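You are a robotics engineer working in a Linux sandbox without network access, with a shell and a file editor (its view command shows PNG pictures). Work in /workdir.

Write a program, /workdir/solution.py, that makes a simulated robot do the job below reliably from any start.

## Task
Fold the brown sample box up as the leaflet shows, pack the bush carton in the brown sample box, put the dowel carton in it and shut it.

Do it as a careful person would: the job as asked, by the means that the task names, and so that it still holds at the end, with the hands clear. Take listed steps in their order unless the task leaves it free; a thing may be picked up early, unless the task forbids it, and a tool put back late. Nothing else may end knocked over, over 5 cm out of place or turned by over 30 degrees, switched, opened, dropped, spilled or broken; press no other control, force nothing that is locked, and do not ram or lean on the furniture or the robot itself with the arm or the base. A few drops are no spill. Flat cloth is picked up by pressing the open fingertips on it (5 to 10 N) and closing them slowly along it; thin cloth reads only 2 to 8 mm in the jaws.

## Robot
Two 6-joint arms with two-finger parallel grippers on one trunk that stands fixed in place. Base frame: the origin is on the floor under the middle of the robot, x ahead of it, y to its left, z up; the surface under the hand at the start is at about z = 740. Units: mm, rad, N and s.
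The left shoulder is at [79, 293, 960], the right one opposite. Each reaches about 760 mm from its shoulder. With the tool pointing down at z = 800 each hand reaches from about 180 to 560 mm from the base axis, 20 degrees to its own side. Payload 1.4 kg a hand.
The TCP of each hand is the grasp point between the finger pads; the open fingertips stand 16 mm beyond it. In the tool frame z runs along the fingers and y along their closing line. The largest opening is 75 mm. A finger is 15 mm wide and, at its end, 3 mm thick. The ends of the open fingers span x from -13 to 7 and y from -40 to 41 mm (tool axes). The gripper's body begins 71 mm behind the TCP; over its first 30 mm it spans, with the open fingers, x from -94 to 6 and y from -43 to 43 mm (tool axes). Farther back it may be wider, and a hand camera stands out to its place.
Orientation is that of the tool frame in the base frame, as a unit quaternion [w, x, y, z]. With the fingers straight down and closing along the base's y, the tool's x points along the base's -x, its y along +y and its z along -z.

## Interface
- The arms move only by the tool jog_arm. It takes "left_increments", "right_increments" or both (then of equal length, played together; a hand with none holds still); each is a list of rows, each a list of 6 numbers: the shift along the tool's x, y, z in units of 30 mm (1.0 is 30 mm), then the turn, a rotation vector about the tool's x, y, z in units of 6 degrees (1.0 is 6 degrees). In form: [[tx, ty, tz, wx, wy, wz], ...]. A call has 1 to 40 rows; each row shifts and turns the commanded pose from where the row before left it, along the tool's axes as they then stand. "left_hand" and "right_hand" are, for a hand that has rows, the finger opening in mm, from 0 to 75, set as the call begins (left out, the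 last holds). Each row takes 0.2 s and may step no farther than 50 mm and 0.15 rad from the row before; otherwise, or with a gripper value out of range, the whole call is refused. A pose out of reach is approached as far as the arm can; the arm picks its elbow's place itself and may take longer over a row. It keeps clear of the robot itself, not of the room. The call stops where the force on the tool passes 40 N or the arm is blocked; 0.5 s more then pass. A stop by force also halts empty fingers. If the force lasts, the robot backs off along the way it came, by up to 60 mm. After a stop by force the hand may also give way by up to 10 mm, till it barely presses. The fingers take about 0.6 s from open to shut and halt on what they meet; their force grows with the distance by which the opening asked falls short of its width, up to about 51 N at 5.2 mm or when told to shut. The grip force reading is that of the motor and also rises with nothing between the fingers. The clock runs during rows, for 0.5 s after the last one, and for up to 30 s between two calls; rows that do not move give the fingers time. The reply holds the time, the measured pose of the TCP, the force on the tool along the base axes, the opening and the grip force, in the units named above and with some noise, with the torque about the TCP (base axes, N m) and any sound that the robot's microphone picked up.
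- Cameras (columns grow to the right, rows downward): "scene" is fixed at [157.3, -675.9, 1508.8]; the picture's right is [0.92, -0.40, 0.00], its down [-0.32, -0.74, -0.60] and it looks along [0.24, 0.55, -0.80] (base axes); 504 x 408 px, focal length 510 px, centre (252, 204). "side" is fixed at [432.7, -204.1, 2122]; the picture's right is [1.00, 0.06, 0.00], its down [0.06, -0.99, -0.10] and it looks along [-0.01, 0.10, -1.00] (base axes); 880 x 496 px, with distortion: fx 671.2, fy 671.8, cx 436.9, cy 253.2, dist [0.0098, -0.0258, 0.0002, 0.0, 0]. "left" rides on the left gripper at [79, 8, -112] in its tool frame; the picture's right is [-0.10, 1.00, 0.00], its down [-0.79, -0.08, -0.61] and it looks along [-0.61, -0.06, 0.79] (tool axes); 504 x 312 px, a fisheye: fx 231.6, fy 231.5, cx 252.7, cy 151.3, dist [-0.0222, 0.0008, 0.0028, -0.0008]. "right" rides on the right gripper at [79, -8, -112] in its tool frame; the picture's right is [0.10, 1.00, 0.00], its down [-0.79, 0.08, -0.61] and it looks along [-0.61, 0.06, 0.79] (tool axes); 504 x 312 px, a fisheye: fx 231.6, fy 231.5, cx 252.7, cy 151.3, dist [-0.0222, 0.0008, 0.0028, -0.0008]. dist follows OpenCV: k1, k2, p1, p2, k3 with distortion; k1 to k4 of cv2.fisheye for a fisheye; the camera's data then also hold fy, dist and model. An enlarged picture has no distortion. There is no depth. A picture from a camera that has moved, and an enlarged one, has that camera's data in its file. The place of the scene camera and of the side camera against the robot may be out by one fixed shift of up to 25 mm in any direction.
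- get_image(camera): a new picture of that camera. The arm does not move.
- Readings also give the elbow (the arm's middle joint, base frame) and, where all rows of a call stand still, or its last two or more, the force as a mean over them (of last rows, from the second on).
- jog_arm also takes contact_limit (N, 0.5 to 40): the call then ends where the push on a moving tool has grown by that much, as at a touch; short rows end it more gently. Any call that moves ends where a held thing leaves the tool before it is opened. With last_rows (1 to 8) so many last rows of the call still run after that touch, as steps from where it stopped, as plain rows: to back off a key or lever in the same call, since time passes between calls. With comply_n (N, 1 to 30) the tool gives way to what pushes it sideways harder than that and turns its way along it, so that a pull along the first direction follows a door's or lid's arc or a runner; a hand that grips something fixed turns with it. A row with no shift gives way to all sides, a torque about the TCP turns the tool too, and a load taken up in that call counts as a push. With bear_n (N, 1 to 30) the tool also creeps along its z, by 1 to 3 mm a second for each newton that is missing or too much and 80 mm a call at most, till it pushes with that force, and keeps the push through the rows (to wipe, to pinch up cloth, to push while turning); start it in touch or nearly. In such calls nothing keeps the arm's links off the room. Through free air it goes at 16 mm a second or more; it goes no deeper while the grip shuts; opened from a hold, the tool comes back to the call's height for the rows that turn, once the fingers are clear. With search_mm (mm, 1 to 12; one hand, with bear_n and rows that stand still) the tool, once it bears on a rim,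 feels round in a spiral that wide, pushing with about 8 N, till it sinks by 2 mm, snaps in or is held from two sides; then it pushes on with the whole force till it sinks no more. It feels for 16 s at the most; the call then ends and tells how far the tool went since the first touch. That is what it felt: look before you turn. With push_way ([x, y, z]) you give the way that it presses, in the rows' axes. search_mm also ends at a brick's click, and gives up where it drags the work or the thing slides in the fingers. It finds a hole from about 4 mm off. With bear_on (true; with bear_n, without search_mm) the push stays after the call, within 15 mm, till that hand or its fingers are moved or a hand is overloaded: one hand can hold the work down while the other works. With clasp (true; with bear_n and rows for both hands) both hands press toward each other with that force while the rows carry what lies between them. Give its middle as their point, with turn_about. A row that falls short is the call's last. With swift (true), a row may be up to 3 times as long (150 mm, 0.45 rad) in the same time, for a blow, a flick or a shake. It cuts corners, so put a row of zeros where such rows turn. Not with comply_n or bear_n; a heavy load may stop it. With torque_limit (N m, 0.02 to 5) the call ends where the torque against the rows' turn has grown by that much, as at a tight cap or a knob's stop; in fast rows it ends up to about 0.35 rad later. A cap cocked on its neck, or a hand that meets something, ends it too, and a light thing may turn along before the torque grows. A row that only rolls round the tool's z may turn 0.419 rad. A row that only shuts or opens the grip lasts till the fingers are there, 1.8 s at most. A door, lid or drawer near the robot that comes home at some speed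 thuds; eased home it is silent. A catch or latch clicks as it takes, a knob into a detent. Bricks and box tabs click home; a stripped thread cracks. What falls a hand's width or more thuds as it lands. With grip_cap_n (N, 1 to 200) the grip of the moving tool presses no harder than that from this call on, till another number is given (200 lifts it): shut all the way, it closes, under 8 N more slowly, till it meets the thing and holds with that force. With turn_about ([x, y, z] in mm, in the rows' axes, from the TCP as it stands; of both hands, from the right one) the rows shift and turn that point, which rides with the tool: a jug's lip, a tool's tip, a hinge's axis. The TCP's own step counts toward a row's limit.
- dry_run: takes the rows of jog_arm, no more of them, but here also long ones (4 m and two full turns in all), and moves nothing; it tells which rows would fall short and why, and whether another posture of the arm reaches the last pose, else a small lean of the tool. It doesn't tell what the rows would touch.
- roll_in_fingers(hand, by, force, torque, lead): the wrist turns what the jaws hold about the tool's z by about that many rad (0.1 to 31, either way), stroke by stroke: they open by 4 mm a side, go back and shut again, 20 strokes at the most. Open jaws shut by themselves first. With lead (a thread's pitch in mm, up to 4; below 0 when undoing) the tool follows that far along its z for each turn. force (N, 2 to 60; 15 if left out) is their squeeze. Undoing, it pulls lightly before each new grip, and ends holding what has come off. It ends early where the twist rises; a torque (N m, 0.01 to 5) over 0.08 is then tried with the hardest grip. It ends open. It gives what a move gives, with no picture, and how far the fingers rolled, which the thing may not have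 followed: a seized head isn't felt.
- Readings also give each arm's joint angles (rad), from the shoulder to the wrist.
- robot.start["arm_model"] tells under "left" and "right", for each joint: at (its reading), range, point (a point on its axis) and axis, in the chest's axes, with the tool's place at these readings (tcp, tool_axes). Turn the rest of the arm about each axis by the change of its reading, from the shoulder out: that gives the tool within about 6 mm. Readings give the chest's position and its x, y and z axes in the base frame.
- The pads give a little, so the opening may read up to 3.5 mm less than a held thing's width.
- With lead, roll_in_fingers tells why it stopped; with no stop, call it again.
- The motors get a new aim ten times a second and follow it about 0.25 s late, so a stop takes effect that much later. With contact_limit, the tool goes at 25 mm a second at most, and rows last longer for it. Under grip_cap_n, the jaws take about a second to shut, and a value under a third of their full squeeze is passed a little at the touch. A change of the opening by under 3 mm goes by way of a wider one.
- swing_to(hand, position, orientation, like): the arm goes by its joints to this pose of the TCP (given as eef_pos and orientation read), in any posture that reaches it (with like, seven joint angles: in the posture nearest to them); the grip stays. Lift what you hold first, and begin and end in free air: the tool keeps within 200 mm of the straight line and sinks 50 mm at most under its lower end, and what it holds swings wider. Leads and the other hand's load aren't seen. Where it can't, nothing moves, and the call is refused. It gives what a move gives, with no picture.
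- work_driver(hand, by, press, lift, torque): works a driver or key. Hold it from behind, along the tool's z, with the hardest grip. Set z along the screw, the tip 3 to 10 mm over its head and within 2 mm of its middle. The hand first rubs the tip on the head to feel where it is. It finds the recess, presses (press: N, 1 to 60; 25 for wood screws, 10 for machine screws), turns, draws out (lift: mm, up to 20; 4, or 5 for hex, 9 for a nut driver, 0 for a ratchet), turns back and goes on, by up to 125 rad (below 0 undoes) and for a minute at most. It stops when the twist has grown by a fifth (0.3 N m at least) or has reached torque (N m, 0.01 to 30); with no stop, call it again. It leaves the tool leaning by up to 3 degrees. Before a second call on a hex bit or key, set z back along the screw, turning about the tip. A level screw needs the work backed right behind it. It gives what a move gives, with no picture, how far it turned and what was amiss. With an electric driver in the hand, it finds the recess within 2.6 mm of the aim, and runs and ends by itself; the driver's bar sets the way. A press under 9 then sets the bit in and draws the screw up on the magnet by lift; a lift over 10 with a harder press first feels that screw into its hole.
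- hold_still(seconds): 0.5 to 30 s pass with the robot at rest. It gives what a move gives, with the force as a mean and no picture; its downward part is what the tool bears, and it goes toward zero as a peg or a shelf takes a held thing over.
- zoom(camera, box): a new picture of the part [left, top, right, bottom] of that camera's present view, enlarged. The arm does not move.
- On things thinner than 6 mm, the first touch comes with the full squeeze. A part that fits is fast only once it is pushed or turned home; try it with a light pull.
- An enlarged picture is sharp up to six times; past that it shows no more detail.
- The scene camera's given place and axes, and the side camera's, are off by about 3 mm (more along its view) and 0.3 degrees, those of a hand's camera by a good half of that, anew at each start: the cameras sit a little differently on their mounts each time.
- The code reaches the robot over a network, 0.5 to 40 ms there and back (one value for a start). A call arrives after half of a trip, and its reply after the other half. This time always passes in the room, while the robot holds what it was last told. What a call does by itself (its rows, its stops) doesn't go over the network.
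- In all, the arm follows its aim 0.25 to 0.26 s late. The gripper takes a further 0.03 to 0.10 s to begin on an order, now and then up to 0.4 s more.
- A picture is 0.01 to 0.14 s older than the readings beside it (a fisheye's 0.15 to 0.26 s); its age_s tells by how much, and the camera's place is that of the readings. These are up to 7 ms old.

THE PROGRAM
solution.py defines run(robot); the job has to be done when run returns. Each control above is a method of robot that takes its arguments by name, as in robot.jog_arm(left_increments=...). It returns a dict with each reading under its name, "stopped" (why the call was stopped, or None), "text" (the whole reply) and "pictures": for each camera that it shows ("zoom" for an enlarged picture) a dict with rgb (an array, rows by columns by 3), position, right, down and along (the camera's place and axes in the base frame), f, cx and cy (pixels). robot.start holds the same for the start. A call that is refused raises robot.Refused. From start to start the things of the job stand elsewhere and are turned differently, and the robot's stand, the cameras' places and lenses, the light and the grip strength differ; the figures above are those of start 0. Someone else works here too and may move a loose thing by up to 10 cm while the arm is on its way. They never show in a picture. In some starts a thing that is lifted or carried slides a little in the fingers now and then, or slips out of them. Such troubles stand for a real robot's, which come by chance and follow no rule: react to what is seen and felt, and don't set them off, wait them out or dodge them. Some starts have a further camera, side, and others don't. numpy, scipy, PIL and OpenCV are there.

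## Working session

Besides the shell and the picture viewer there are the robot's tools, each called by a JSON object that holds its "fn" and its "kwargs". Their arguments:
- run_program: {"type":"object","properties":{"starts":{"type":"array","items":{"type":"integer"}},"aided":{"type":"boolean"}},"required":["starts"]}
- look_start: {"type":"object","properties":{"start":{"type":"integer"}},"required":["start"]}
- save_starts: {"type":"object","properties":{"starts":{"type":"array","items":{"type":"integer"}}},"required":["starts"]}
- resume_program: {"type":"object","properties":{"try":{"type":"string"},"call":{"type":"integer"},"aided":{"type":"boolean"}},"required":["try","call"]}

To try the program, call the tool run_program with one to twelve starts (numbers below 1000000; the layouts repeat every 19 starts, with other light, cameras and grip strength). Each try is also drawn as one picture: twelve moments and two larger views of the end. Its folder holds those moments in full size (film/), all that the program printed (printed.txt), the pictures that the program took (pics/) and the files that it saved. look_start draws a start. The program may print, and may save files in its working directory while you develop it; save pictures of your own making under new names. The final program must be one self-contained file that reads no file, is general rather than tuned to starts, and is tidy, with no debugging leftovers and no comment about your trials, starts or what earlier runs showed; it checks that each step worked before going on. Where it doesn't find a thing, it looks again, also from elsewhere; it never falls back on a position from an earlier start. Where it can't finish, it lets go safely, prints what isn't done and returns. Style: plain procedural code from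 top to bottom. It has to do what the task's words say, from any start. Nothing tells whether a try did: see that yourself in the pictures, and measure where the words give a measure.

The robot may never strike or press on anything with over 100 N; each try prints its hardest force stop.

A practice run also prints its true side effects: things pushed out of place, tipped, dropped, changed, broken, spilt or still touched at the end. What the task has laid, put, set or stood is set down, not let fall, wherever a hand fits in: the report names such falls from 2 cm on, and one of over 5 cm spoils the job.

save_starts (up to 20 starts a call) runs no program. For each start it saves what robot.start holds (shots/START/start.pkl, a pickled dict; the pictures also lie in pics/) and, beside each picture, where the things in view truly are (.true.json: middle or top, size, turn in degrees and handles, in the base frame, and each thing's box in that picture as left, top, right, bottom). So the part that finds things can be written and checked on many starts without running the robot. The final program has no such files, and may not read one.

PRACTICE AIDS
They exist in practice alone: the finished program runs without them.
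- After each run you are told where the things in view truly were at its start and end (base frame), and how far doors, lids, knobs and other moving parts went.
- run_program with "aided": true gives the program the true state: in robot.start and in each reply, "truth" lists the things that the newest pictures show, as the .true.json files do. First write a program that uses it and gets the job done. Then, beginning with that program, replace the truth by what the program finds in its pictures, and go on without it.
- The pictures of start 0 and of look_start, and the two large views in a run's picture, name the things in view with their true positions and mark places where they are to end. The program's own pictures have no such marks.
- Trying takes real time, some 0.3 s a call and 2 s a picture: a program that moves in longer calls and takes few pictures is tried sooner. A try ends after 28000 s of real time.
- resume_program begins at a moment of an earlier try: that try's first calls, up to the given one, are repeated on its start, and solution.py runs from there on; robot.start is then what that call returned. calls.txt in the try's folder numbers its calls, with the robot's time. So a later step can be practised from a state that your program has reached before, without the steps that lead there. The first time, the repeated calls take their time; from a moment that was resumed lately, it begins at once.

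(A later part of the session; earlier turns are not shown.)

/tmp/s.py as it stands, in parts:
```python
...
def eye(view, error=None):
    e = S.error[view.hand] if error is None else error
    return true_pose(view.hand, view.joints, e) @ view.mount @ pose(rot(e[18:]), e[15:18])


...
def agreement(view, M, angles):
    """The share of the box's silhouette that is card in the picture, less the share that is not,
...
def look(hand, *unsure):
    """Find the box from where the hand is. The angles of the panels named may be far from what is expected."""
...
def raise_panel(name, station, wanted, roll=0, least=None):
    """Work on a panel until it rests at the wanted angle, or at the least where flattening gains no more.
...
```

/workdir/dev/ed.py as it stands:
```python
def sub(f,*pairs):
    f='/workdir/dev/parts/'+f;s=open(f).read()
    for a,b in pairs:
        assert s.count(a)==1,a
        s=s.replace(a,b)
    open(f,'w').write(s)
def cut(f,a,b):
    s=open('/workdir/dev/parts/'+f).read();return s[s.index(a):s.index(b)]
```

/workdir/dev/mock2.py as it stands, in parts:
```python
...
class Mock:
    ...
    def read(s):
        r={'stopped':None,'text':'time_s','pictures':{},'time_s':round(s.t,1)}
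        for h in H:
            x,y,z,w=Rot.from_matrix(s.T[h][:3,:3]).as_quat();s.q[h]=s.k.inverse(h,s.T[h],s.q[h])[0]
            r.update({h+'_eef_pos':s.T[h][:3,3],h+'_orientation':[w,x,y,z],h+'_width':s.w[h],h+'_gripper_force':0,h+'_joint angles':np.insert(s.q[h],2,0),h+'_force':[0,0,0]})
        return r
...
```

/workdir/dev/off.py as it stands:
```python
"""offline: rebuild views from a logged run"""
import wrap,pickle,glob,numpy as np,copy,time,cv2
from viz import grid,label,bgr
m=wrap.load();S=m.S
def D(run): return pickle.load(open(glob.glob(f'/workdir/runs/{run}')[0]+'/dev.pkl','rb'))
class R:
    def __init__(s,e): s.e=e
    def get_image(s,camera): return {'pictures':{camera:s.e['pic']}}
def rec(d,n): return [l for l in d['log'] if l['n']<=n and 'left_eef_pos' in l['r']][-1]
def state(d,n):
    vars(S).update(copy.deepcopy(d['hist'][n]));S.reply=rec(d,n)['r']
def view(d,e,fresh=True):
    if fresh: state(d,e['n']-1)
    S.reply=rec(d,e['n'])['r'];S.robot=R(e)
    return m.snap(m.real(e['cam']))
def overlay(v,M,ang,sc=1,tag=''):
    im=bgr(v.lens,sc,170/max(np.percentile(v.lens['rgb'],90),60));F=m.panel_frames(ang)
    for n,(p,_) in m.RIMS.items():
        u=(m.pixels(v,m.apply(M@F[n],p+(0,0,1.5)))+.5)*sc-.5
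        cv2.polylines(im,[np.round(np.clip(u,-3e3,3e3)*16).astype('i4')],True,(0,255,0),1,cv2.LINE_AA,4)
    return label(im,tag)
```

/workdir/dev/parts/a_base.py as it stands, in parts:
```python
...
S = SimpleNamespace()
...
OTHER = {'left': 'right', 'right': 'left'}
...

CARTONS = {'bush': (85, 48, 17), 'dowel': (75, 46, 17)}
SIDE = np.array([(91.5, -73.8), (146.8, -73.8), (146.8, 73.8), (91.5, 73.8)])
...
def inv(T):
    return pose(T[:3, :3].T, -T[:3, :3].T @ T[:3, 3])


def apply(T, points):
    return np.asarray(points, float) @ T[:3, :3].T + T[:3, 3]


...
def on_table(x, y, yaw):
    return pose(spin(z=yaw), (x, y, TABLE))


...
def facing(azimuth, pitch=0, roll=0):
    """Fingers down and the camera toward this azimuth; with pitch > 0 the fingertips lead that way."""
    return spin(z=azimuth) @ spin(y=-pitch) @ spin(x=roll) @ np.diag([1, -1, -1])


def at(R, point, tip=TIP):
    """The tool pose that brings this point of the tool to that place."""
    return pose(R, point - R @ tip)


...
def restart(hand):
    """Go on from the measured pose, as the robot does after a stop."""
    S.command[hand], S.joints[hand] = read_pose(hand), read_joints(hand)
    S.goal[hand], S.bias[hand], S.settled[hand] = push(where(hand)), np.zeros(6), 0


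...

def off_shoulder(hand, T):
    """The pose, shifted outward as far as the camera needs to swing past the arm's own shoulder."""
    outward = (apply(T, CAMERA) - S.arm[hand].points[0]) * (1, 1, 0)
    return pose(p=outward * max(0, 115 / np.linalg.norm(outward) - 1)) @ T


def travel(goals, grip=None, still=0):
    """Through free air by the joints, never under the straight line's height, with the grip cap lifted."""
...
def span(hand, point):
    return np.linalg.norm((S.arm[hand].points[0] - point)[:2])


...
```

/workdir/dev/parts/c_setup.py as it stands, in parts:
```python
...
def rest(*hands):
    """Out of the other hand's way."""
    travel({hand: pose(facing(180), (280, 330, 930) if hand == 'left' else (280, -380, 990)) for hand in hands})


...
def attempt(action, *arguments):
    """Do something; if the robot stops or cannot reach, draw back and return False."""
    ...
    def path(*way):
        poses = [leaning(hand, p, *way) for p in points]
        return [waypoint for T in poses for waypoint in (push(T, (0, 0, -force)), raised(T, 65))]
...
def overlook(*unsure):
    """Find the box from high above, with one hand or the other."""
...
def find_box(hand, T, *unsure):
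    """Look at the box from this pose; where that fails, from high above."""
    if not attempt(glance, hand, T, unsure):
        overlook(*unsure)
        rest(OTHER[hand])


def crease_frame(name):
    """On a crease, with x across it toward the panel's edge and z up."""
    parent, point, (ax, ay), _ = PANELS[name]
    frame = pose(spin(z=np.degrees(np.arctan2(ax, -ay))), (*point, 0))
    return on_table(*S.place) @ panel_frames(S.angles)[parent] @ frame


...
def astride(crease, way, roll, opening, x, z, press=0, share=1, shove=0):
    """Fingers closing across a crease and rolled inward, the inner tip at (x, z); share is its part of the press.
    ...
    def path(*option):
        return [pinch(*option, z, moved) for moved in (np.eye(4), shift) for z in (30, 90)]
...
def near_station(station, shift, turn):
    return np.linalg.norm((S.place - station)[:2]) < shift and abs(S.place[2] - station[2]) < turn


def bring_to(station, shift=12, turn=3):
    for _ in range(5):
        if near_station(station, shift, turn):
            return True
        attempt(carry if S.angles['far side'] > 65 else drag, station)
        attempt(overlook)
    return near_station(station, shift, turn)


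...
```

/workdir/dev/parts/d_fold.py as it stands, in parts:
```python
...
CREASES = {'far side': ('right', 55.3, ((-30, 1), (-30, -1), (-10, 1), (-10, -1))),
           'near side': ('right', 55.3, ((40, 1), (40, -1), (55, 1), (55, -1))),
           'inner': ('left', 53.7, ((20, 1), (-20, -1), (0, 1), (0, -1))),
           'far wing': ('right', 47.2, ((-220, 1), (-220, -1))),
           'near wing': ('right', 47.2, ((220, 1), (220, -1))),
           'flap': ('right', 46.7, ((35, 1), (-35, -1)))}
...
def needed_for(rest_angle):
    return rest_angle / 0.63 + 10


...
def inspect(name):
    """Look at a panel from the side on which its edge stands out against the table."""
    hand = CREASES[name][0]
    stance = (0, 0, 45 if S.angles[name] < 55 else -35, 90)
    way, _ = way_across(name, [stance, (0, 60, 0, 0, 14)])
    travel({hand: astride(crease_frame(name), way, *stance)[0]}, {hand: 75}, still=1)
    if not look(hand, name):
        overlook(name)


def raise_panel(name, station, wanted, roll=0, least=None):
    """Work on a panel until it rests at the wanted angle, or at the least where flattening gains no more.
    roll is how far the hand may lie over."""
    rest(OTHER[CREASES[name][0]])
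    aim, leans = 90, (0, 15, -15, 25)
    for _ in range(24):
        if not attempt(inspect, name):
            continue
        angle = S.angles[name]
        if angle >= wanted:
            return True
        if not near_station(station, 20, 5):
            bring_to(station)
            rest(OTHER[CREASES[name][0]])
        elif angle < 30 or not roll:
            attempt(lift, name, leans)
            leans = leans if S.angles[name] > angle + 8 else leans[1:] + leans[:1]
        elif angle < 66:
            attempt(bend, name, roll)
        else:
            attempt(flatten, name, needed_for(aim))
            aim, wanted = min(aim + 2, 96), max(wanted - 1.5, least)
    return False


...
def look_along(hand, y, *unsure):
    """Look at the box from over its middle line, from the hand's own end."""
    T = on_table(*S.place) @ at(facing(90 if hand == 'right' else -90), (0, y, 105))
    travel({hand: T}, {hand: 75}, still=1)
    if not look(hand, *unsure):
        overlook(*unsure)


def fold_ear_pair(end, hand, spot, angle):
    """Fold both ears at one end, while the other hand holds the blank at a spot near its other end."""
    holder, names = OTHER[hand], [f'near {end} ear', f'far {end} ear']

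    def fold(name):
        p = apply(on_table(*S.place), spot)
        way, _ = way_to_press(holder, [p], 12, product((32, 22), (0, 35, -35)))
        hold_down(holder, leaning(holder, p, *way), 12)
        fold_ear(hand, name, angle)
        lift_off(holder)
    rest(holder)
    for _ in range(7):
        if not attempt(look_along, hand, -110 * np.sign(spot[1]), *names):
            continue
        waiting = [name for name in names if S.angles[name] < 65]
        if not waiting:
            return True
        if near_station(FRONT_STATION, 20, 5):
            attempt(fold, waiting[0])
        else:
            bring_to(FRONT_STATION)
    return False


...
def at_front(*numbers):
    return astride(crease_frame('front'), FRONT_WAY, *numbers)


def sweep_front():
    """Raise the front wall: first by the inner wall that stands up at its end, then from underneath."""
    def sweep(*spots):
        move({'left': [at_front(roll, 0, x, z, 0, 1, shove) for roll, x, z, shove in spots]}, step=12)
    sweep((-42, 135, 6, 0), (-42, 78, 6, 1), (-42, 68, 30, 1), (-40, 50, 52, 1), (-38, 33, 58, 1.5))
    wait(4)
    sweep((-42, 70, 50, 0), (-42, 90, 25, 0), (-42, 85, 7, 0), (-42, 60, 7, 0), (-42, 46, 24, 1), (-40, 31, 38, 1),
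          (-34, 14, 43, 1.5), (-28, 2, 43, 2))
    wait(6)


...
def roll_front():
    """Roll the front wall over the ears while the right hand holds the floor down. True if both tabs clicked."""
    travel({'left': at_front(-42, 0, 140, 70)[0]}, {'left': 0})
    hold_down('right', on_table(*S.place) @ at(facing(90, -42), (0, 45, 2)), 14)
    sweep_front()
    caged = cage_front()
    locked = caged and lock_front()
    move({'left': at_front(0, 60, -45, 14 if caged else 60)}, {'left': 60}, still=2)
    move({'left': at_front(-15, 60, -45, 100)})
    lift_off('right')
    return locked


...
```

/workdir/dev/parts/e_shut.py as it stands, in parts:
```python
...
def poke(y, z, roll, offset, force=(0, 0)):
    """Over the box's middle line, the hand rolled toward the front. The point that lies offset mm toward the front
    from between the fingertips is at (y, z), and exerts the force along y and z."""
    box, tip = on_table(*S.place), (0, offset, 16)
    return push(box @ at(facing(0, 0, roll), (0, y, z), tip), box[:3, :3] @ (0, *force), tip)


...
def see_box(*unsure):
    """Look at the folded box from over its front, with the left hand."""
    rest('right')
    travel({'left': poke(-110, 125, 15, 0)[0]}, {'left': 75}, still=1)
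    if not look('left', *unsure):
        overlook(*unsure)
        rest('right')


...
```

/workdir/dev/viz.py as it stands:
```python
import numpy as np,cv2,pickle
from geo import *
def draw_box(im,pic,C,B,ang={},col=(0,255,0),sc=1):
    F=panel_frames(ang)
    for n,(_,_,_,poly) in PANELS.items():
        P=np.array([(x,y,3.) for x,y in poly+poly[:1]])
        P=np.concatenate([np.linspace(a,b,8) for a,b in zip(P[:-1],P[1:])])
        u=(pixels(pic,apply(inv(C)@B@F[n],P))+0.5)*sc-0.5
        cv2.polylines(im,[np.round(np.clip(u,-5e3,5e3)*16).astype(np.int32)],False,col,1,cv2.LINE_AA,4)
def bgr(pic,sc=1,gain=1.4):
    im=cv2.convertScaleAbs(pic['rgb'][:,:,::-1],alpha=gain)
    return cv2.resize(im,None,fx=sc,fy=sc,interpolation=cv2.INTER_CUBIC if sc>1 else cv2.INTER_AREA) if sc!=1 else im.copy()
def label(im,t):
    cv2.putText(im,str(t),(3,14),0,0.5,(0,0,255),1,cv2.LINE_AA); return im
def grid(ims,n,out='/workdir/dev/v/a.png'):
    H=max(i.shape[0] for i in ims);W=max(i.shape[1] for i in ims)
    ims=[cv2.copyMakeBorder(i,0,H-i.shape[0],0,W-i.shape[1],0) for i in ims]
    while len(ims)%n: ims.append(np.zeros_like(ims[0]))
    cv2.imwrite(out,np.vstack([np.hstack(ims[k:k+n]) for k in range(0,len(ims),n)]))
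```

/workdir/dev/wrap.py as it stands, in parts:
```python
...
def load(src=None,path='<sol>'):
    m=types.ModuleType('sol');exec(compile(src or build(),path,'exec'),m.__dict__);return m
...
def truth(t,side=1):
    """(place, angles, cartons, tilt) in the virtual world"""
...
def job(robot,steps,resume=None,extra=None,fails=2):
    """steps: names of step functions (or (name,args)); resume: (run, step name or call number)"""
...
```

```bash
cd /workdir/dev; python3 - <<'EOF'
from off import *
for run in sorted(glob.glob('/workdir/runs/08[03]_*')+glob.glob('/workdir/runs/07[45]_*')):
    d=pickle.load(open(run+'/dev.pkl','rb'));side=d['hist'][max(d['hist'])]['side']
    for i,l in enumerate(d['log']):
        if 'carry' in l['stack'] and l['args'].get('grip_cap_n')==20:
            h='left' if 'left_hand' in l['args'] else 'right'
            if l['r'][h+'_width']<1.8:
                p,a,_,_=wrap.truth(d['log'][i-2]['r'].get('truth'),side);H=d['hist'][l['n']]
                print(run[-11:],l['n'],l['stack'][1:4],h,l['r'][h+'_width'],p.round(),H['place'].round(),{k:(round(H['angles'][k]),a.get(k)) for k in ('far side','near side')},l['r'][h+'_eef_pos'])
EOF
python3 - <<'EOF'
import sys;sys.path.insert(0,'/workdir/dev')
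from ed import *
sub('a_base.py',("CARTONS = {'bush'","SIDES = ('near side', 'far side')\nCARTONS = {'bush'"))
sub('c_setup.py',
('''        attempt(carry if S.angles['far side'] > 65 else drag, station)
        attempt(overlook)
''','''        moved = attempt(carry if S.angles['far side'] > 65 else drag, station)
        attempt(overlook, *(() if moved else SIDES))
'''))
sub('d_fold.py',
('''    travel({hand: astride(crease_frame(name), way, *stance)[0]}, {hand: 75}, still=1)
    if not look(hand, name):
        overlook(name)
''','''    find_box(hand, astride(crease_frame(name), way, *stance)[0], name)
'''),
('''    T = on_table(*S.place) @ at(facing(90 if hand == 'right' else -90), (0, y, 105))
    travel({hand: T}, {hand: 75}, still=1)
    if not look(hand, *unsure):
        overlook(*unsure)
''','''    find_box(hand, on_table(*S.place) @ at(facing(90 if hand == 'right' else -90), (0, y, 105)), *unsure)
'''),
("-110 * np.sign(spot[1]), *names):","-110 * np.sign(spot[1]), *names, *SIDES):"),
("    sweep((-42, 135, 6, 0), (-42, 78, 6, 1), (-42, 68, 30, 1), (-40, 50, 52, 1), (-38, 33, 58, 1.5))\n",
 "    sweep((-30, 132, 7, 0), (-32, 106, 7, 0), (-42, 98, 6, 0), (-42, 78, 6, 1), (-42, 68, 30, 1), (-40, 50, 52, 1),\n          (-38, 33, 58, 1.5))\n"),
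("travel({'left': at_front(-42, 0, 140, 70)[0]}, {'left': 0})","travel({'left': at_front(-30, 0, 137, 70)[0]}, {'left': 0})"),
('''    aim, leans = 90, (0, 15, -15, 25)
''','''    aim, leans, smooth = 90, (0, 15, -15, 25), True
'''),
('''        if not near_station(station, 20, 5):
            bring_to(station)
            rest(OTHER[CREASES[name][0]])
        elif angle < 30 or not roll:
            attempt(lift, name, leans)
            leans = leans if S.angles[name] > angle + 8 else leans[1:] + leans[:1]
        elif angle < 66:
            attempt(bend, name, roll)
        else:
            attempt(flatten, name, needed_for(aim))
''','''        if not near_station(station, 20 if smooth else 12, 5):
            bring_to(station)
            rest(OTHER[CREASES[name][0]])
            smooth = True
        elif angle < 30 or not roll:
            smooth = attempt(lift, name, leans)
            leans = leans if S.angles[name] > angle + 8 else leans[1:] + leans[:1]
        elif angle < 66:
            smooth = attempt(bend, name, roll)
        else:
            smooth = attempt(flatten, name, needed_for(aim))
'''))
sub('e_shut.py',
('''    travel({'left': poke(-110, 125, 15, 0)[0]}, {'left': 75}, still=1)
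    if not look('left', *unsure):
        overlook(*unsure)
        rest('right')
''','''    find_box('left', poke(-110, 125, 15, 0)[0], *unsure)
'''))
EOF
cat mock3.py | head -70
```

```text
074_start18 850 ['shut_box', 'bring_to', 'attempt'] right 0.0 [312. 349. 176.] [506. 108. 176.] {'far side': (89, 88.6), 'near side': (89, 88.5)} [404.9, 90.5, 783.2]
/074_start3 836 ['shut_box', 'bring_to', 'attempt'] right 0.8 [392.  91. 172.] [ 381. -177.  176.] {'far side': (89, None), 'near side': (89, 88.5)} [289.9, -144.4, 787.3]
"""kinematic mock with faked vision: python3 mock3.py START step,step [place] [angles]"""
import sys,os,json,glob,numpy as np,traceback
sys.path.insert(0,'/workdir/dev')
import wrap,mock2
i=int(sys.argv[1]);steps=sys.argv[2].split(',');os.chdir('/tmp')
R=mock2.Mock(i);m,P=wrap.setup(R);S=m.S;wrap.instrument(m,P);P.verbose=True;m.begin(P)
p=np.load('/workdir/dev/true_poses.npy')[i];side=-1 if abs(p[2])<1 else 1;m.load_arms(side)
S.place=np.array([p[0],side*p[1],(np.degrees(p[2]) if side>0 else 180-np.degrees(p[2]))%360]);S.sets=[];S.cartons={}
for f in glob.glob(f'/workdir/shots/{i}/pics/*.true.json'):
    d=json.load(open(f))
    S.cartons.update({k:v[:3] for k,v in wrap.truth(d if isinstance(d,list) else d['things'],side)[2].items()})
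if len(sys.argv)>3: S.place=np.array(eval(sys.argv[3]),float);S.cartons={'bush':np.array([310,250,0.]),'dowel':np.array([420,250,0.])}
if len(sys.argv)>4: S.angles.update(eval(sys.argv[4]))
m.look=lambda h,*u:True
m.find_carton=lambda v,name,*a:S.cartons[name].copy()
m.holding=lambda h:bool(S.held[h])
m.sightings=lambda V,p:[(v,0,0) for v in V]
m.calibrate=lambda s:S.place
play=m.play
def pl(ways,o,sl):
    rows=m.plan_rows(ways,sl);w=(999,)
    for k,row in rows:
        q={h:row[h][2] if h in row else S.joints[h] for h in m.HANDS};(a,ra),(b,rb)=(m.spheres(h,q[h]) for h in m.HANDS)
        w=min(w,((np.linalg.norm(a[:,None]-b,axis=2)-ra[:,None]-rb).min()-25,'other'))
        for h in row:
            c,r=m.spheres(h,m.inverse(h,row[h][1],q[h])[0]);c0,_=m.spheres(h,q[h])
            w=min(w,(np.min((c[:,0]-r)[abs(c[:,2]-830)<40+r],initial=999)-185,'body',h),((c0[:,2]-r).min()-742,'table',h),(200*min(*(q[h]-S.arm[h].low),*(S.arm[h].high-q[h]))-5,'joint',h))
    if w[0]<0: print('  TIGHT',P.n+1,round(w[0]),w[1:],[f.name for f in traceback.extract_stack() if f.filename.endswith('sol.py')][-4:-1])
    return play(ways,o,sl)
m.play=pl
for n in os.environ.get('TRACE','').split(','):
    if n:
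        def mk(f):
            def g(*a,**k):
                print('  ',f.__name__,[x.round() if isinstance(x,np.ndarray) and x.size<5 else x for x in a if not callable(x) and np.size(x)<5]);return f(*a,**k)
            g.__name__=f.__name__;return g
        setattr(m,n,mk(getattr(m,n)))
m.cage_front=(lambda f:lambda:f() or True)(m.cage_front)
rf=m.roll_front
def roll_front(): rf();return True
m.roll_front=roll_front
rd=m.reading
def reading(h,n):
    who=traceback.extract_stack()[-2].name
    return 3 if (n=='width' and who=='lift_lid') else 9 if (n=='width' and who=='lock_front') else 10 if n=='gripper_force' else rd(h,n)
m.reading=reading
lt=m.left_tip
def left_tip(o):
    return m.apply(m.inv(m.on_table(*S.place))@S.goal['left'][0],(0,o,16))[1:]
m.left_tip=left_tip
m.rest(*m.HANDS)
for s in steps: print(i,s,m.attempt(getattr(m,s)),'t',round(R.t),'calls',P.n,S.place.round())
```

```bash
cd /workdir/dev; sed -i "s/who=='lift_lid')/who in('lift_lid','carry'))/" mock3.py; python3 - <<'EOF'
s=open('mock3.py').read()
if 'shoulder' not in s:
    s=s.replace("    if w[0]<0: print(","    w=min([w]+[(m.span(h,m.apply(row[h][1],m.CAMERA))-100,'shoulder',h) for k,row in rows for h in row])\n    if w[0]<0: print(")
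    open('mock3.py','w').write(s)
EOF
for s in 8 15; do OMP_NUM_THREADS=1 timeout 280 python3 mock3.py $s park_cartons,lay_out_blank,fold_sides,fold_ears,fold_front,crease_lid,raise_back,pack_bush,pack_dowel,shut_box 2>&1 | cut -c1-150 | tail -32 > /tmp/mock_$s.txt & done; wait; cat /tmp/mock_8.txt /tmp/mock_15.txt
```

```text
8 park_cartons True t 15 calls 11 [356. -63. 197.]
8 lay_out_blank True t 52 calls 39 [329. -26. 176.]
8 fold_sides True t 197 calls 127 [392. -25. 175.]
8 fold_ears True t 370 calls 205 [362. -25. 177.]
8 fold_front True t 482 calls 254 [362. -25. 177.]
  TIGHT 309 -4 ('body', 'right') ['raise_panel', 'attempt', 'lift']
8 crease_lid True t 697 calls 381 [372.  -8. 177.]
8 raise_back True t 756 calls 406 [372.  -8. 177.]
8 pack_bush True t 780 calls 420 [372.  -8. 177.]
8 pack_dowel True t 800 calls 434 [372.  -8. 177.]
8 shut_box True t 857 calls 463 [371. -35. 177.]
15 park_cartons True t 85 calls 50 [425. 182. 192.]
15 lay_out_blank True t 142 calls 86 [340. -28. 181.]
15 fold_sides True t 287 calls 173 [392. -25. 175.]
15 fold_ears True t 460 calls 251 [362. -25. 177.]
15 fold_front True t 573 calls 300 [362. -25. 177.]
  TIGHT 355 -4 ('body', 'right') ['raise_panel', 'attempt', 'lift']
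15 crease_lid True t 787 calls 427 [372.  -8. 177.]
15 raise_back True t 846 calls 452 [372.  -8. 177.]
15 pack_bush True t 866 calls 466 [372.  -8. 177.]
15 pack_dowel True t 887 calls 480 [372.  -8. 177.]
15 shut_box True t 943 calls 509 [371. -35. 177.]
```

```bash
cd /workdir; cat > solution.py <<'EOF'
import sys; sys.path.insert(0,'/workdir/dev')
import wrap,numpy as np
def extra(m,P):
    S=m.S
    for h in m.HANDS: m.restart(h)
    S.place=np.array([432,-16,174.7]);S.angles.update(dict.fromkeys(m.PANELS,0));S.angles.update({'far side':84,'near side':27})
def near(m,P): return m.raise_panel('near side', m.NEAR_SIDE_STATION, 82, 45, 77)
def run(robot):
    wrap.job(robot,[near,'fold_ears','fold_front'],resume=(83,197),extra=extra,fails=6)
EOF
```

```text
(no output)
```

{"fn": "resume_program", "kwargs": {"try": "082_start55", "call": 266, "aided": true}}

```text
start 55: the program ran to its end; ended at 996 s after 314 calls; force stops 9, the hardest at 48 N; side effects: none; picture: runs/086_start55/film.png
truly, at the start (base frame, mm): brown sample box middle [346.0, -152.0, 741.0], turned -156.0 degrees; bush carton middle [570.0, 213.0, 748.0], turned -19.0 degrees; brown sample box inside top [346.0, -153.0, 743.0], turned -156.0 degrees; dowel carton middle [610.0, 92.0, 748.0], turned -178.0 degrees; brown sample box back wall middle [388.0, -247.0, 741.0], turned to -0.0 degrees (shut 90.0, open 0.0); brown sample box right side middle [237.0, -200.0, 741.0], turned to -0.0 degrees (shut 90.0, open 0.0); brown sample box right back ear middle [279.0, -294.0, 741.0], turned to 0.0 degrees (shut 90.0, open 0.0); brown sample box left side middle [455.0, -103.0, 741.0], turned to -0.0 degrees (shut 90.0, open 0.0); brown sample box front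 wall middle [303.0, -56.0, 741.0], turned to -0.0 degrees (shut 90.0, open 0.0); brown sample box left back ear middle [496.0, -197.0, 741.0], turned to 0.0 degrees (shut 90.0, open 0.0); brown sample box lid middle [428.0, -337.0, 741.0], turned to 0.0 degrees (shut 90.0, open 0.0); brown sample box wall top middle [291.0, -28.0, 741.0], turned to -0.0 degrees (shut 90.0, open 0.0); brown sample box right front ear middle [195.0, -106.0, 741.0], turned to -0.0 degrees (shut 90.0, open 0.0); brown sample box left front ear middle [413.0, -9.0, 741.0], turned to -0.0 degrees (shut 90.0, open 0.0); brown sample box right lid wing middle [331.0, -384.0, 741.0], turned to 0.0 degrees (shut 90.0, open 0.0); brown sample box inner wall middle [279.0, 0.0, 741.0], turned to -0.0 degrees (shut 90.0, open 0.0)
truly, at the end (base frame, mm): brown sample box middle [363.0, -27.0, 741.0], turned 176.0 degrees; bush carton middle [312.0, 244.0, 748.0], turned 0.0 degrees; brown sample box inside top [363.0, -29.0, 743.0], turned 176.0 degrees; dowel carton middle [421.0, 243.0, 748.0], turned 180.0 degrees; brown sample box wall top middle [368.0, 46.0, 797.0], turned to 79.7 degrees (shut 90.0, open 0.0); brown sample box front wall middle [368.0, 49.0, 769.0], turned to 89.6 degrees (shut 90.0, open 0.0); brown sample box inner wall middle [368.0, 42.0, 771.0], turned to 99.5 degrees (shut 90.0, open 0.0); brown sample box right front ear middle [306.0, 50.0, 770.0], turned to 89.6 degrees (shut 90.0, open 0.0); brown sample box left front ear middle [431.0, 42.0, 770.0], turned to 89.6 degrees (shut 90.0, open 0.0); brown sample box right side middle [271.0, -21.0, 769.0], turned to 88.9 degrees (shut 90.0, open 0.0); brown sample box left side middle [455.0, -33.0, 769.0],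 turned to 88.9 degrees (shut 90.0, open 0.0); brown sample box right back ear middle [296.0, -96.0, 770.0], turned to 89.1 degrees (shut 90.0, open 0.0); brown sample box left back ear middle [421.0, -105.0, 770.0], turned to 89.4 degrees (shut 90.0, open 0.0); brown sample box back wall middle [356.0, -131.0, 742.0], turned to 0.0 degrees (shut 90.0, open 0.0); brown sample box lid flap middle [343.0, -324.0, 742.0], turned to 0.2 degrees (shut 90.0, open 0.0); brown sample box right lid wing middle [242.0, -226.0, 742.0], turned to 0.2 degrees (shut 90.0, open 0.0)
truly, parts that move: brown sample box back wall turns from 90 (shut) to 0 (open) degrees: -0 at the start, -0.8 to 1.1 on the way, 0 at the end; brown sample box right side turns from 90 (shut) to 0 (open) degrees: -0 at the start, -0 to 135.7 on the way, 88.9 at the end; brown sample box right back ear turns from 90 (shut) to 0 (open) degrees: 0 at the start, -2.4 to 151.9 on the way, 89.1 at the end; brown sample box left side turns from 90 (shut) to 0 (open) degrees: -0 at the start, -0 to 140.6 on the way, 88.9 at the end; brown sample box front wall turns from 90 (shut) to 0 (open) degrees: -0 at the start, -0.9 to 92.8 on the way, 89.6 at the end; brown sample box left back ear turns from 90 (shut) to 0 (open) degrees: 0 at the start, -9.3 to 152.3 on the way, 89.4 at the end; brown sample box lid turns from 90 (shut) to 0 (open) degrees: 0 at the start, -0.4 to 0.4 on the way, -0 at the end; brown sample box wall top turns from 90 (shut) to 0 (open) degrees: -0 at the start, -0.2 to 80.6 on the way, 79.7 at the end
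ings are from after the stop); the commanded pose is now the measured one
could not draw back: stopped in row 1 (right hand): the force on the tool passed its limit at 40 N (the readings are from after the stop); the commanded pose is now the measured one
  [230] ['attempt', 'retreat'] stopped in row 2 (right hand): the force on the tool passed its limit at 40 N (the readings are from after the stop); the commanded pose is now the measured one
could not draw back: stopped in row 2 (right hand): the force on the tool passed its limit at 40 N (the readings are from after the stop); the commanded pose is now the measured one
  [232] ['attempt', 'retreat'] stopped in row 5 (right hand): the force on the tool passed its limit at 40 N (the readings are from after the stop); the commanded pose is now the measured one
could not draw back: stopped in row 5 (right hand): the force on the tool passed its limit at 40 N (the readings are from after the stop); the commanded pose is now the measured one
carry: the right hand cannot reach its goal
  [256] ['carry', 'travel'] stopped in row 28 (right hand): the force on the tool passed its limit at 40 N (the readings are from after the stop); the commanded pose is now the measured one
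carry: stopped in row 28 (right hand): the force on the tool passed its limit at 40 N (the readings are from after the stop); the commanded pose is now the measured one
  [259] ['attempt', 'retreat'] stopped in row 2 (right hand): the force on the tool passed its limit at 40 N (the readings are from after the stop); the commanded pose is now the measured one
could not draw back: stopped in row 2 (right hand): the force on the tool passed its limit at 40 N (the readings are from after the stop); the commanded pose is now the measured one
  [261] ['attempt', 'retreat'] stopped in row 5 (right hand): the force on the tool passed its limit at 40 N (the readings are from after the stop); the commanded pose is now the measured one
could not draw back: stopped in row 5 (right hand): the force on the tool passed its limit at 40 N (the readings are from after the stop); the commanded pose is now the measured one
== near True call 322 t575 [417 -40 173]
== fold_ears True call 427 t795 [370 -32 172]
  [504] ['roll_front', 'lock_front'] heard: click, click
== fold_front True call 511 t996 [363 -27 176]
wall 493 near side:89 far side:89 near front ear:90 far front ear:90 near back ear:89 far back ear:89 front:90 top:80 inner:100 back:0 near wing:0 flap:0
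```

```bash
cd /workdir; cp dev/keep/solution_082.py solution.py; cut -c1-130 runs/086_start55/notes.txt
```

```text
200 t387 look r  [422 -14 175]  d[-3.   8.   0.1] nside 25/25 fside 84/66 
209 t401 look r  [371 -69 175]  d[-66.7 -46.    0.5] nside 75/25 fside 72/66 
218 t416 look r  [436 -18 174]  d[-2.3  5.  -0.1] nside 25/25 fside 65/66 
  choose carry r ('far side', (-30, 25, 1)) -117
  choose carry l ('far side', (-30, 25, -1)) -178
224 t421 look r  [435 -18 174]  d[-2.9  5.1 -0.3] nside 25/25 fside 65/66 
  choose carry r ('far side', (-30, -25, 1)) -1
  choose carry l ('far side', (-30, 25, -1)) -178
235 t437 look r  [ 333 -112  177]  d[-106.6  -90.2    2.6] nside 95/25 fside 71/66 
244 t453 look r  [439 -18 174]  d[-0.5  3.4 -0.3] nside 24/25 fside 65/66 
247 t456 look r  [438 -13 175]  d[-1.6  8.9  0.2] nside 25/25 
  choose carry r ('far side', (-30, 25, 1)) -113
  choose carry l ('far side', (-30, 25, -1)) -177
254 t463 look r  [436 -17 174]  d[-4.   5.1 -0.3] nside 25/25 fside 65/66 
  choose carry r ('far side', (-30, -25, 1)) -5
  choose carry l ('far side', (-30, 25, -1)) -177
264 t481 look r  [449 -14 176]  d[-3.1  5.6 -0.2] nside 25/25 fside 65/66 
273 t499 look r  [398 -26 175]  d[-3.6  7.2 -0.1]  
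276 t502 look r  [400 -25 175]  d[-2.   8.4 -0.1] nside 24/25 
294 t526 look r  [395 -31 174]  d[-2.6  7.2 -0. ] nside 36/36 
304 t548 look r  [400 -29 173]  d[-2.9  7.3 -0.4] nside 79/77 
322 t575 look r  [414 -33 172]  d[-3.4  7.6 -0.5] nside 82/79 
331 t592 look r  [367 -28 175]  d[-8.8  7.4  0.2]  
334 t595 look r  [375 -31 175]  d[-1.3  4.7  0.3] nside 79/79 fside 68/68 nbear -1/-1 fbear -2/-1 
347 t632 look r  [373 -31 174]  d[-1.5  5.5 -0.1] nside 79/78 fside 69/68 nbear 93/90 fbear -2/-1 
361 t665 look r  [370 -28 173]  d[-1.9  7.5  0.2] nside 79/78 fside 80/79 nbear 94/90 fbear 91/90 
364 t671 look l  [371 -29 173]  d[-1.1  6.1  0.2] inne 1/0 
380 t693 look l  [370 -28 173]  d[-2.1  7.   0.2] inne 15/14 
397 t716 look l  [370 -27 172]  d[-1.5  6.2 -0. ] nbear 94/89 inne 28/28 
400 t722 look l  [371 -28 172]  d[-1.4  5.  -0.5] nside 78/78 fside 80/79 nfear -0/-1 ffear -1/-1 nbear 94/89 
414 t764 look l  [367 -27 172]  d[-2.1  5.1 -0. ] nside 80/nan fside 80/79 nfear 82/80 ffear -2/-1 nbear 94/89 
427 t795 look l  [368 -28 172]  d[-2.3  4.9 -0.2] nside 80/79 fside 83/nan nfear 82/80 ffear 82/81 nbear 94/89 
437 t815 look r  [359 -23 176]  d[-3.4  7.6  0.1] nbear 94/89 
462 t883 look l  [354 -28 166]  d[-2.1  5.3 -0. ] nbear 94/89 fron 47/47 inne 48/44 
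472 t903 look r  [361 -18 176]  d[-2.4  9.3 -0.2] nbear 94/89 inne 48/44 
511 t996 look l  [362 -23 176]  d[-1.3  4.6 -0. ] nbear 94/89 fron 88/90 
```

```bash
cd /workdir/dev; python3 - <<'EOF'
from off import *
d=D('086_start55')
for l in d['log']:
    if l['n']<=265 and l['name']!='get_image':
        r=l['r'];print(l['n'],'/'.join(s for s in l['stack'][1:] if s not in('attempt','move','play'))[-38:],l['args'].get('right_increments'),np.round(r['right_eef_pos']).astype(int),np.round(np.array(r['right_joint angles'])[[0,1,3,4,5,6]],1),np.round(r['right_force']).astype(int),r['right_width'],(r['stopped'] or '')[:17])
ims=[]
for e in d['pics']:
    if e['n'] in (209,235,218):
        v=view(d,e);H=d['hist'][e['n']];M=m.inv(m.eye(v))@m.on_table(*H['place']);ims.append(overlay(v,M,H['angles'],1,f"{e['n']} {m.agreement(v,M,H['angles']):.2f}"))
cv2.imwrite('v/a.png',np.hstack(ims))
EOF
```

```text
198 rest/travel None [342 -51 951] [0.7 0.4 1.4 1.1 1.6 0. ] [2 1 0] 75.0 
199 inspect/find_box/glance/travel 11 [287 -24 850] [ 1.   0.5  1.8  0.8  1.6 -0.5] [ 0 -1  0] 75.0 
201 bring_to/carry/rest/travel None [287 -24 850] [ 1.   0.5  1.8  0.8  1.6 -0.5] [ 0 -1  0] 75.0 
202 bring_to/carry/travel 10 [517 -30 853] [ 0.5  1.1  0.6  1.2  1.3 -1. ] [-13  -6  -1] 52.1 
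203 bring_to/carry 4 [506 -37 772] [ 0.5  1.2  0.8  1.   1.3 -1. ] [0 1 0] 51.9 
204 bring_to/carry/fingers 1 [511 -34 781] [ 0.5  1.2  0.8  1.   1.3 -1. ] [2 1 0] 0.0 
205 bring_to/carry/fingers 1 [511 -34 781] [ 0.5  1.2  0.8  1.   1.3 -1. ] [3 2 1] 0.0 
206 bring_to/carry 3 [524 -28 846] [ 0.5  1.2  0.6  1.2  1.3 -1. ] [-11  -5  -2] 0.0 
207 bring_to/overlook/rest/travel None [523 -29 843] [ 0.5  1.2  0.6  1.2  1.3 -1. ] [-10  -5  -2] 0.0 
208 bring_to/overlook/travel 10 [372 -52 955] [0.7 0.5 1.3 1.2 1.6 0. ] [4 4 2] 75.0 
210 bring_to/carry/rest/travel None [373 -51 955] [0.7 0.5 1.3 1.2 1.6 0. ] [4 2 4] 75.0 
211 bring_to/carry/travel 10 [ 475 -100  840] [ 0.3  0.9  1.2  1.1  1.  -1.1] [8 3 0] 52.1 
212 bring_to/carry 4 [474 -98 783] [ 0.3  0.9  1.3  0.9  1.  -1.1] [ 7  1 -1] 52.1 
213 bring_to/carry/fingers 1 [ 471 -100  779] [ 0.3  1.   1.3  0.9  1.  -1.1] [-1 -1  0] 0.0 
214 bring_to/carry/fingers 1 [ 472 -100  779] [ 0.3  1.   1.3  0.9  1.  -1.1] [-2  0  0] 0.0 
215 bring_to/carry 3 [ 474 -100  836] [ 0.3  0.9  1.1  1.1  1.  -1.1] [5 1 0] 0.0 
216 bring_to/overlook/rest/travel None [ 474 -100  835] [ 0.3  0.9  1.1  1.1  1.  -1.1] [ 0  0 -1] 0.0 
217 bring_to/overlook/travel 11 [321 -50 950] [0.8 0.4 1.5 1.1 1.6 0. ] [1 2 1] 75.0 
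219 bring_to/carry/rest/travel None [321 -50 949] [0.8 0.4 1.5 1.1 1.6 0. ] [3 0 0] 75.0 
220 bring_to/retreat 2 [321 -82 949] [ 0.7  0.3  1.6  1.1  1.6 -0. ] [1 2 0] 75.0 
221 bring_to/retreat None [321 -82 948] [ 0.7  0.3  1.6  1.1  1.6 -0. ] [0 1 0] 75.0 
222 bring_to/overlook/rest/travel None [321 -82 949] [ 0.7  0.3  1.6  1.1  1.6 -0. ] [2 2 1] 75.0 
223 bring_to/overlook/travel 4 [378 -53 953] [0.7 0.5 1.3 1.1 1.6 0. ] [-2 -1  0] 75.0 
225 bring_to/carry/rest/travel None [378 -53 953] [0.7 0.5 1.3 1.1 1.6 0. ] [-2 -2 -1] 75.0 
226 bring_to/carry/travel 32 [560   3 860] [0.4 1.2 0.5 1.1 1.2 1.4] [ 0  1 -2] 52.1 stopped in row 24
227 bring_to/retreat None [542  -4 834] [0.4 1.2 0.6 1.1 1.2 1.4] [-6 -1 -2] 52.1 stopped in row 1 
228 bring_to/retreat None [540  -5 828] [0.4 1.3 0.6 1.1 1.2 1.4] [-6 -2 -4] 52.1 
229 bring_to/retreat/fingers 1 [536  -6 827] [0.4 1.2 0.6 1.1 1.2 1.4] [-30 -10  -5] 60.1 
230 bring_to/retreat 6 [540 -11 829] [0.4 1.2 0.6 1.1 1.2 1.4] [5 1 0] 60.1 stopped in row 2 
231 bring_to/retreat/fingers 1 [527 -16 804] [0.4 1.3 0.6 1.2 1.2 1.4] [13  4 -2] 60.1 
232 bring_to/retreat 7 [544 -11 837] [0.4 1.2 0.6 1.1 1.2 1.4] [ 3  1 -2] 60.1 stopped in row 5 
233 bring_to/overlook/rest/travel None [541 -13 835] [0.3 1.2 0.6 1.1 1.2 1.4] [-1  0 -3] 60.1 
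234 bring_to/overlook/travel 13 [381 -54 969] [0.7 0.5 1.2 1.2 1.6 0. ] [6 4 4] 75.0 
236 bring_to/carry/rest/travel None [381 -54 966] [0.7 0.5 1.2 1.2 1.6 0. ] [3 3 2] 75.0 
237 bring_to/carry/travel 11 [ 442 -142  841] [ 0.3  0.7  1.4  1.   1.  -1.2] [-2  0  1] 52.1 
238 bring_to/carry 4 [ 442 -140  782] [ 0.3  0.8  1.5  0.9  1.  -1.2] [ 1 -1  1] 52.1 
239 bring_to/carry/fingers 1 [ 440 -140  780] [ 0.3  0.8  1.5  0.9  1.  -1.2] [-1 -1  1] 0.0 
240 bring_to/carry/fingers 1 [ 440 -140  780] [ 0.3  0.8  1.5  0.9  1.  -1.2] [-2  0  0] 0.0 
241 bring_to/carry 3 [ 440 -140  838] [ 0.3  0.7  1.4  1.   1.  -1.2] [ 5  1 -1] 0.0 
242 bring_to/overlook/rest/travel None [ 440 -140  837] [ 0.3  0.7  1.4  1.   1.  -1.2] [ 0  0 -1] 0.0 
243 bring_to/overlook/travel 12 [280 -50 948] [0.9 0.2 1.7 1.  1.6 0. ] [2 1 1] 74.8 
245 rest/travel None [280 -51 948] [0.9 0.2 1.7 1.  1.6 0. ] [ 2  0 -1] 74.8 
246 inspect/find_box/glance/travel 6 [293 -23 846] [ 0.9  0.5  1.8  0.8  1.6 -0.5] [1 4 0] 74.8 
248 bring_to/carry/rest/travel None [293 -22 845] [ 0.9  0.5  1.8  0.8  1.6 -0.5] [0 0 0] 74.8 
249 bring_to/retreat None [293 -22 845] [ 0.9  0.5  1.8  0.8  1.6 -0.5] [-1  0  0] 74.8 
250 bring_to/retreat/fingers 1 [293 -22 845] [ 0.9  0.5  1.8  0.8  1.6 -0.5] [ 0 -1  1] 74.8 
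251 bring_to/retreat 6 [296 -50 955] [ 0.9  0.3  1.6  1.2  1.6 -0.6] [2 3 0] 74.8 
252 bring_to/overlook/rest/travel None [296 -50 955] [ 0.9  0.3  1.6  1.2  1.6 -0.6] [ 0  0 -1] 74.8 
253 bring_to/overlook/travel 7 [382 -51 954] [0.7 0.5 1.2 1.2 1.6 0. ] [-3 -1 -1] 74.8 
255 bring_to/carry/rest/travel None [382 -51 954] [0.7 0.5 1.2 1.2 1.6 0. ] [-2 -1  0] 74.8 
256 bring_to/carry/travel 32 [564  -7 838] [0.3 1.3 0.6 1.1 1.1 1.6] [ 0 -1 -2] 51.9 stopped in row 28
257 bring_to/retreat None [550 -12 820] [0.3 1.3 0.6 1.1 1.1 1.6] [-22  -5  -5] 51.9 
258 bring_to/retreat/fingers 1 [548 -12 820] [0.3 1.3 0.6 1.1 1.1 1.6] [-24  -6  -5] 59.8 
259 bring_to/retreat 6 [544 -17 816] [0.3 1.3 0.6 1.1 1.1 1.6] [1 0 1] 59.8 stopped in row 2 
260 bring_to/retreat/fingers 1 [543 -16 808] [0.3 1.3 0.6 1.1 1.1 1.6] [13  4 -2] 59.8 
261 bring_to/retreat 7 [558 -16 840] [0.3 1.3 0.6 1.1 1.1 1.6] [ 0  0 -1] 59.8 stopped in row 5 
262 bring_to/overlook/rest/travel None [553 -18 832] [0.3 1.3 0.6 1.1 1.1 1.6] [ 1  0 -3] 59.8 
263 bring_to/overlook/travel 27 [380 -54 964] [0.7 0.5 1.2 1.2 1.6 0. ] [6 5 2] 74.8 
265 bring_to/drag/slide/travel 12 [ 429 -236  824] [ 0.3  0.3  2.2  0.3  1.6 -1.2] [2 1 1] 0.0 
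```

View /workdir/dev/v/a.png

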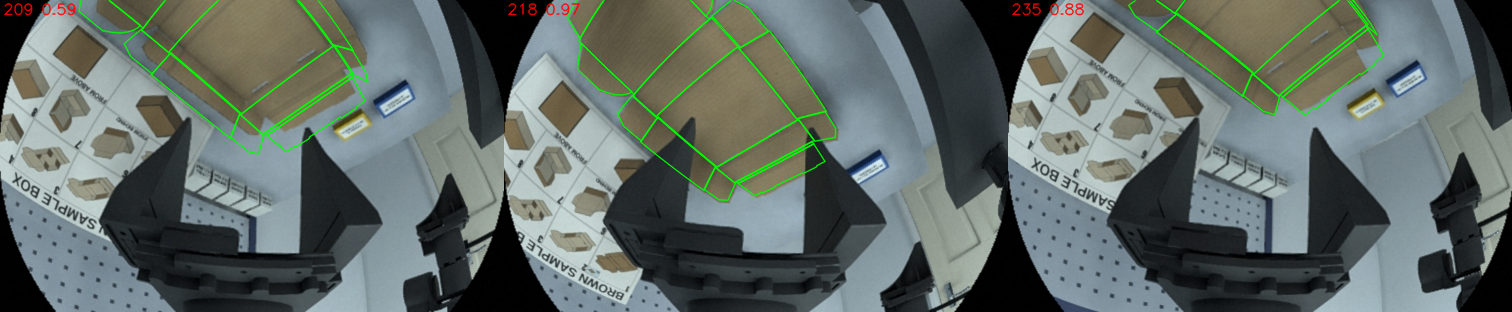

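```bash
cd /workdir/dev; python3 - <<'EOF'
from off import *
d=D('086_start55')
ims=[]
for e in d['pics']:
    if e['n'] in (209,218,224,235,254,264):
        v=view(d,e);l=[l for l in d['log'] if l['n']==e['n']][0]
        p,a,_,_=wrap.truth(l['r']['truth']);p=p+(-2,6,0);ang={**dict.fromkeys(m.PANELS,0),**a}
        M=m.inv(m.eye(v))@m.on_table(*p);ims.append(overlay(v,M,ang,1,f"{e['n']} {m.agreement(v,M,ang):.2f}"))
        print(e['n'],{k:(np.round(x,2) if k!='rgb' else 0) for k,x in e['pic'].items() if k in('age_s','position','along')},m.eye(v)[:3,3].round(),[k for k in l['r'] if k not in('truth',)],rec(d,e['n'])['n'],rec(d,e['n'])['r']['time_s'],l['r'].get('time_s'))
cv2.imwrite('v/a.png',np.vstack([np.hstack(ims[:3]),np.hstack(ims[3:])]))
for n in (208,223,234): print([l for l in d['log'] if l['n']==n][0]['r']['text'].split('truth')[0][-330:], d['log'][n-198]['r']['time_s']-d['log'][n-199]['r']['time_s'])
EOF
```

```text
209 {'position': array([ 298.2, -114.9, 1051.7]), 'along': array([ 0.56,  0.49, -0.67]), 'age_s': np.float64(0.22)} [ 303. -126. 1061.] ['stopped', 'text', 'taken'] 208 401.2 None
218 {'position': array([ 252.7, -118.5, 1046.7]), 'along': array([ 0.51,  0.53, -0.68]), 'age_s': np.float64(0.2)} [ 259. -131. 1055.] ['stopped', 'text', 'taken'] 217 415.5 None
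224 {'position': array([ 300.5, -117.2, 1046.2]), 'along': array([ 0.58,  0.5 , -0.64]), 'age_s': np.float64(0.21)} [ 305. -129. 1054.] ['stopped', 'text', 'taken'] 223 420.8 None
235 {'position': array([ 303.1, -116.9, 1062.5]), 'along': array([ 0.58,  0.48, -0.65]), 'age_s': np.float64(0.21)} [ 307. -128. 1071.] ['stopped', 'text', 'taken'] 234 436.6 None
254 {'position': array([ 306.3, -113.9, 1049.2]), 'along': array([ 0.57,  0.49, -0.66]), 'age_s': np.float64(0.22)} [ 311. -125. 1058.] ['stopped', 'text', 'taken'] 253 462.7 None
264 {'position': array([ 303.5, -116.7, 1058.4]), 'along': array([ 0.58,  0.48, -0.66]), 'age_s': np.float64(0.21)} [ 308. -128. 1067.] ['stopped', 'text', 'taken'] 263 481.3 None
right_gripper_force: 0.1
right_joint angles: [0.679, 0.503, 0.0, 1.276, 1.182, 1.593, 0.017]
right_elbow: [174.0, -208.2, 1191.0]
right joints allow a turn about the tool's z of: [2.094, -2.094]
chest position: [0.0, -0.1, 960.2]
chest axes: [[1.0, 0.0, 0.0], [0.0, 1.0, 0.0], [0.0, 0.0, 1.0]]
stops so far: 2, the hardest at 48 N 2.5
.0
right_gripper_force: 0.0
right_joint angles: [0.67, 0.483, 0.0, 1.314, 1.131, 1.6, 0.017]
right_elbow: [172.0, -211.0, 1193.9]
right joints allow a turn about the tool's z of: [2.094, -2.094]
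chest position: [0.0, -0.1, 960.2]
chest axes: [[1.0, 0.0, 0.0], [0.0, 1.0, 0.0], [0.0, 0.0, 1.0]]
stops so far: 2, the hardest at 48 N 1.400000000000034
right_gripper_force: 0.1
right_joint angles: [0.661, 0.503, 0.0, 1.223, 1.213, 1.597, 0.026]
right_elbow: [175.9, -210.0, 1190.9]
right joints allow a turn about the tool's z of: [2.094, -2.094]
chest position: [0.0, -0.1, 960.2]
chest axes: [[1.0, 0.0, 0.0], [0.0, 1.0, 0.0], [0.0, 0.0, 1.0]]
stops so far: 6, the hardest at 48 N 3.1000000000000227
```

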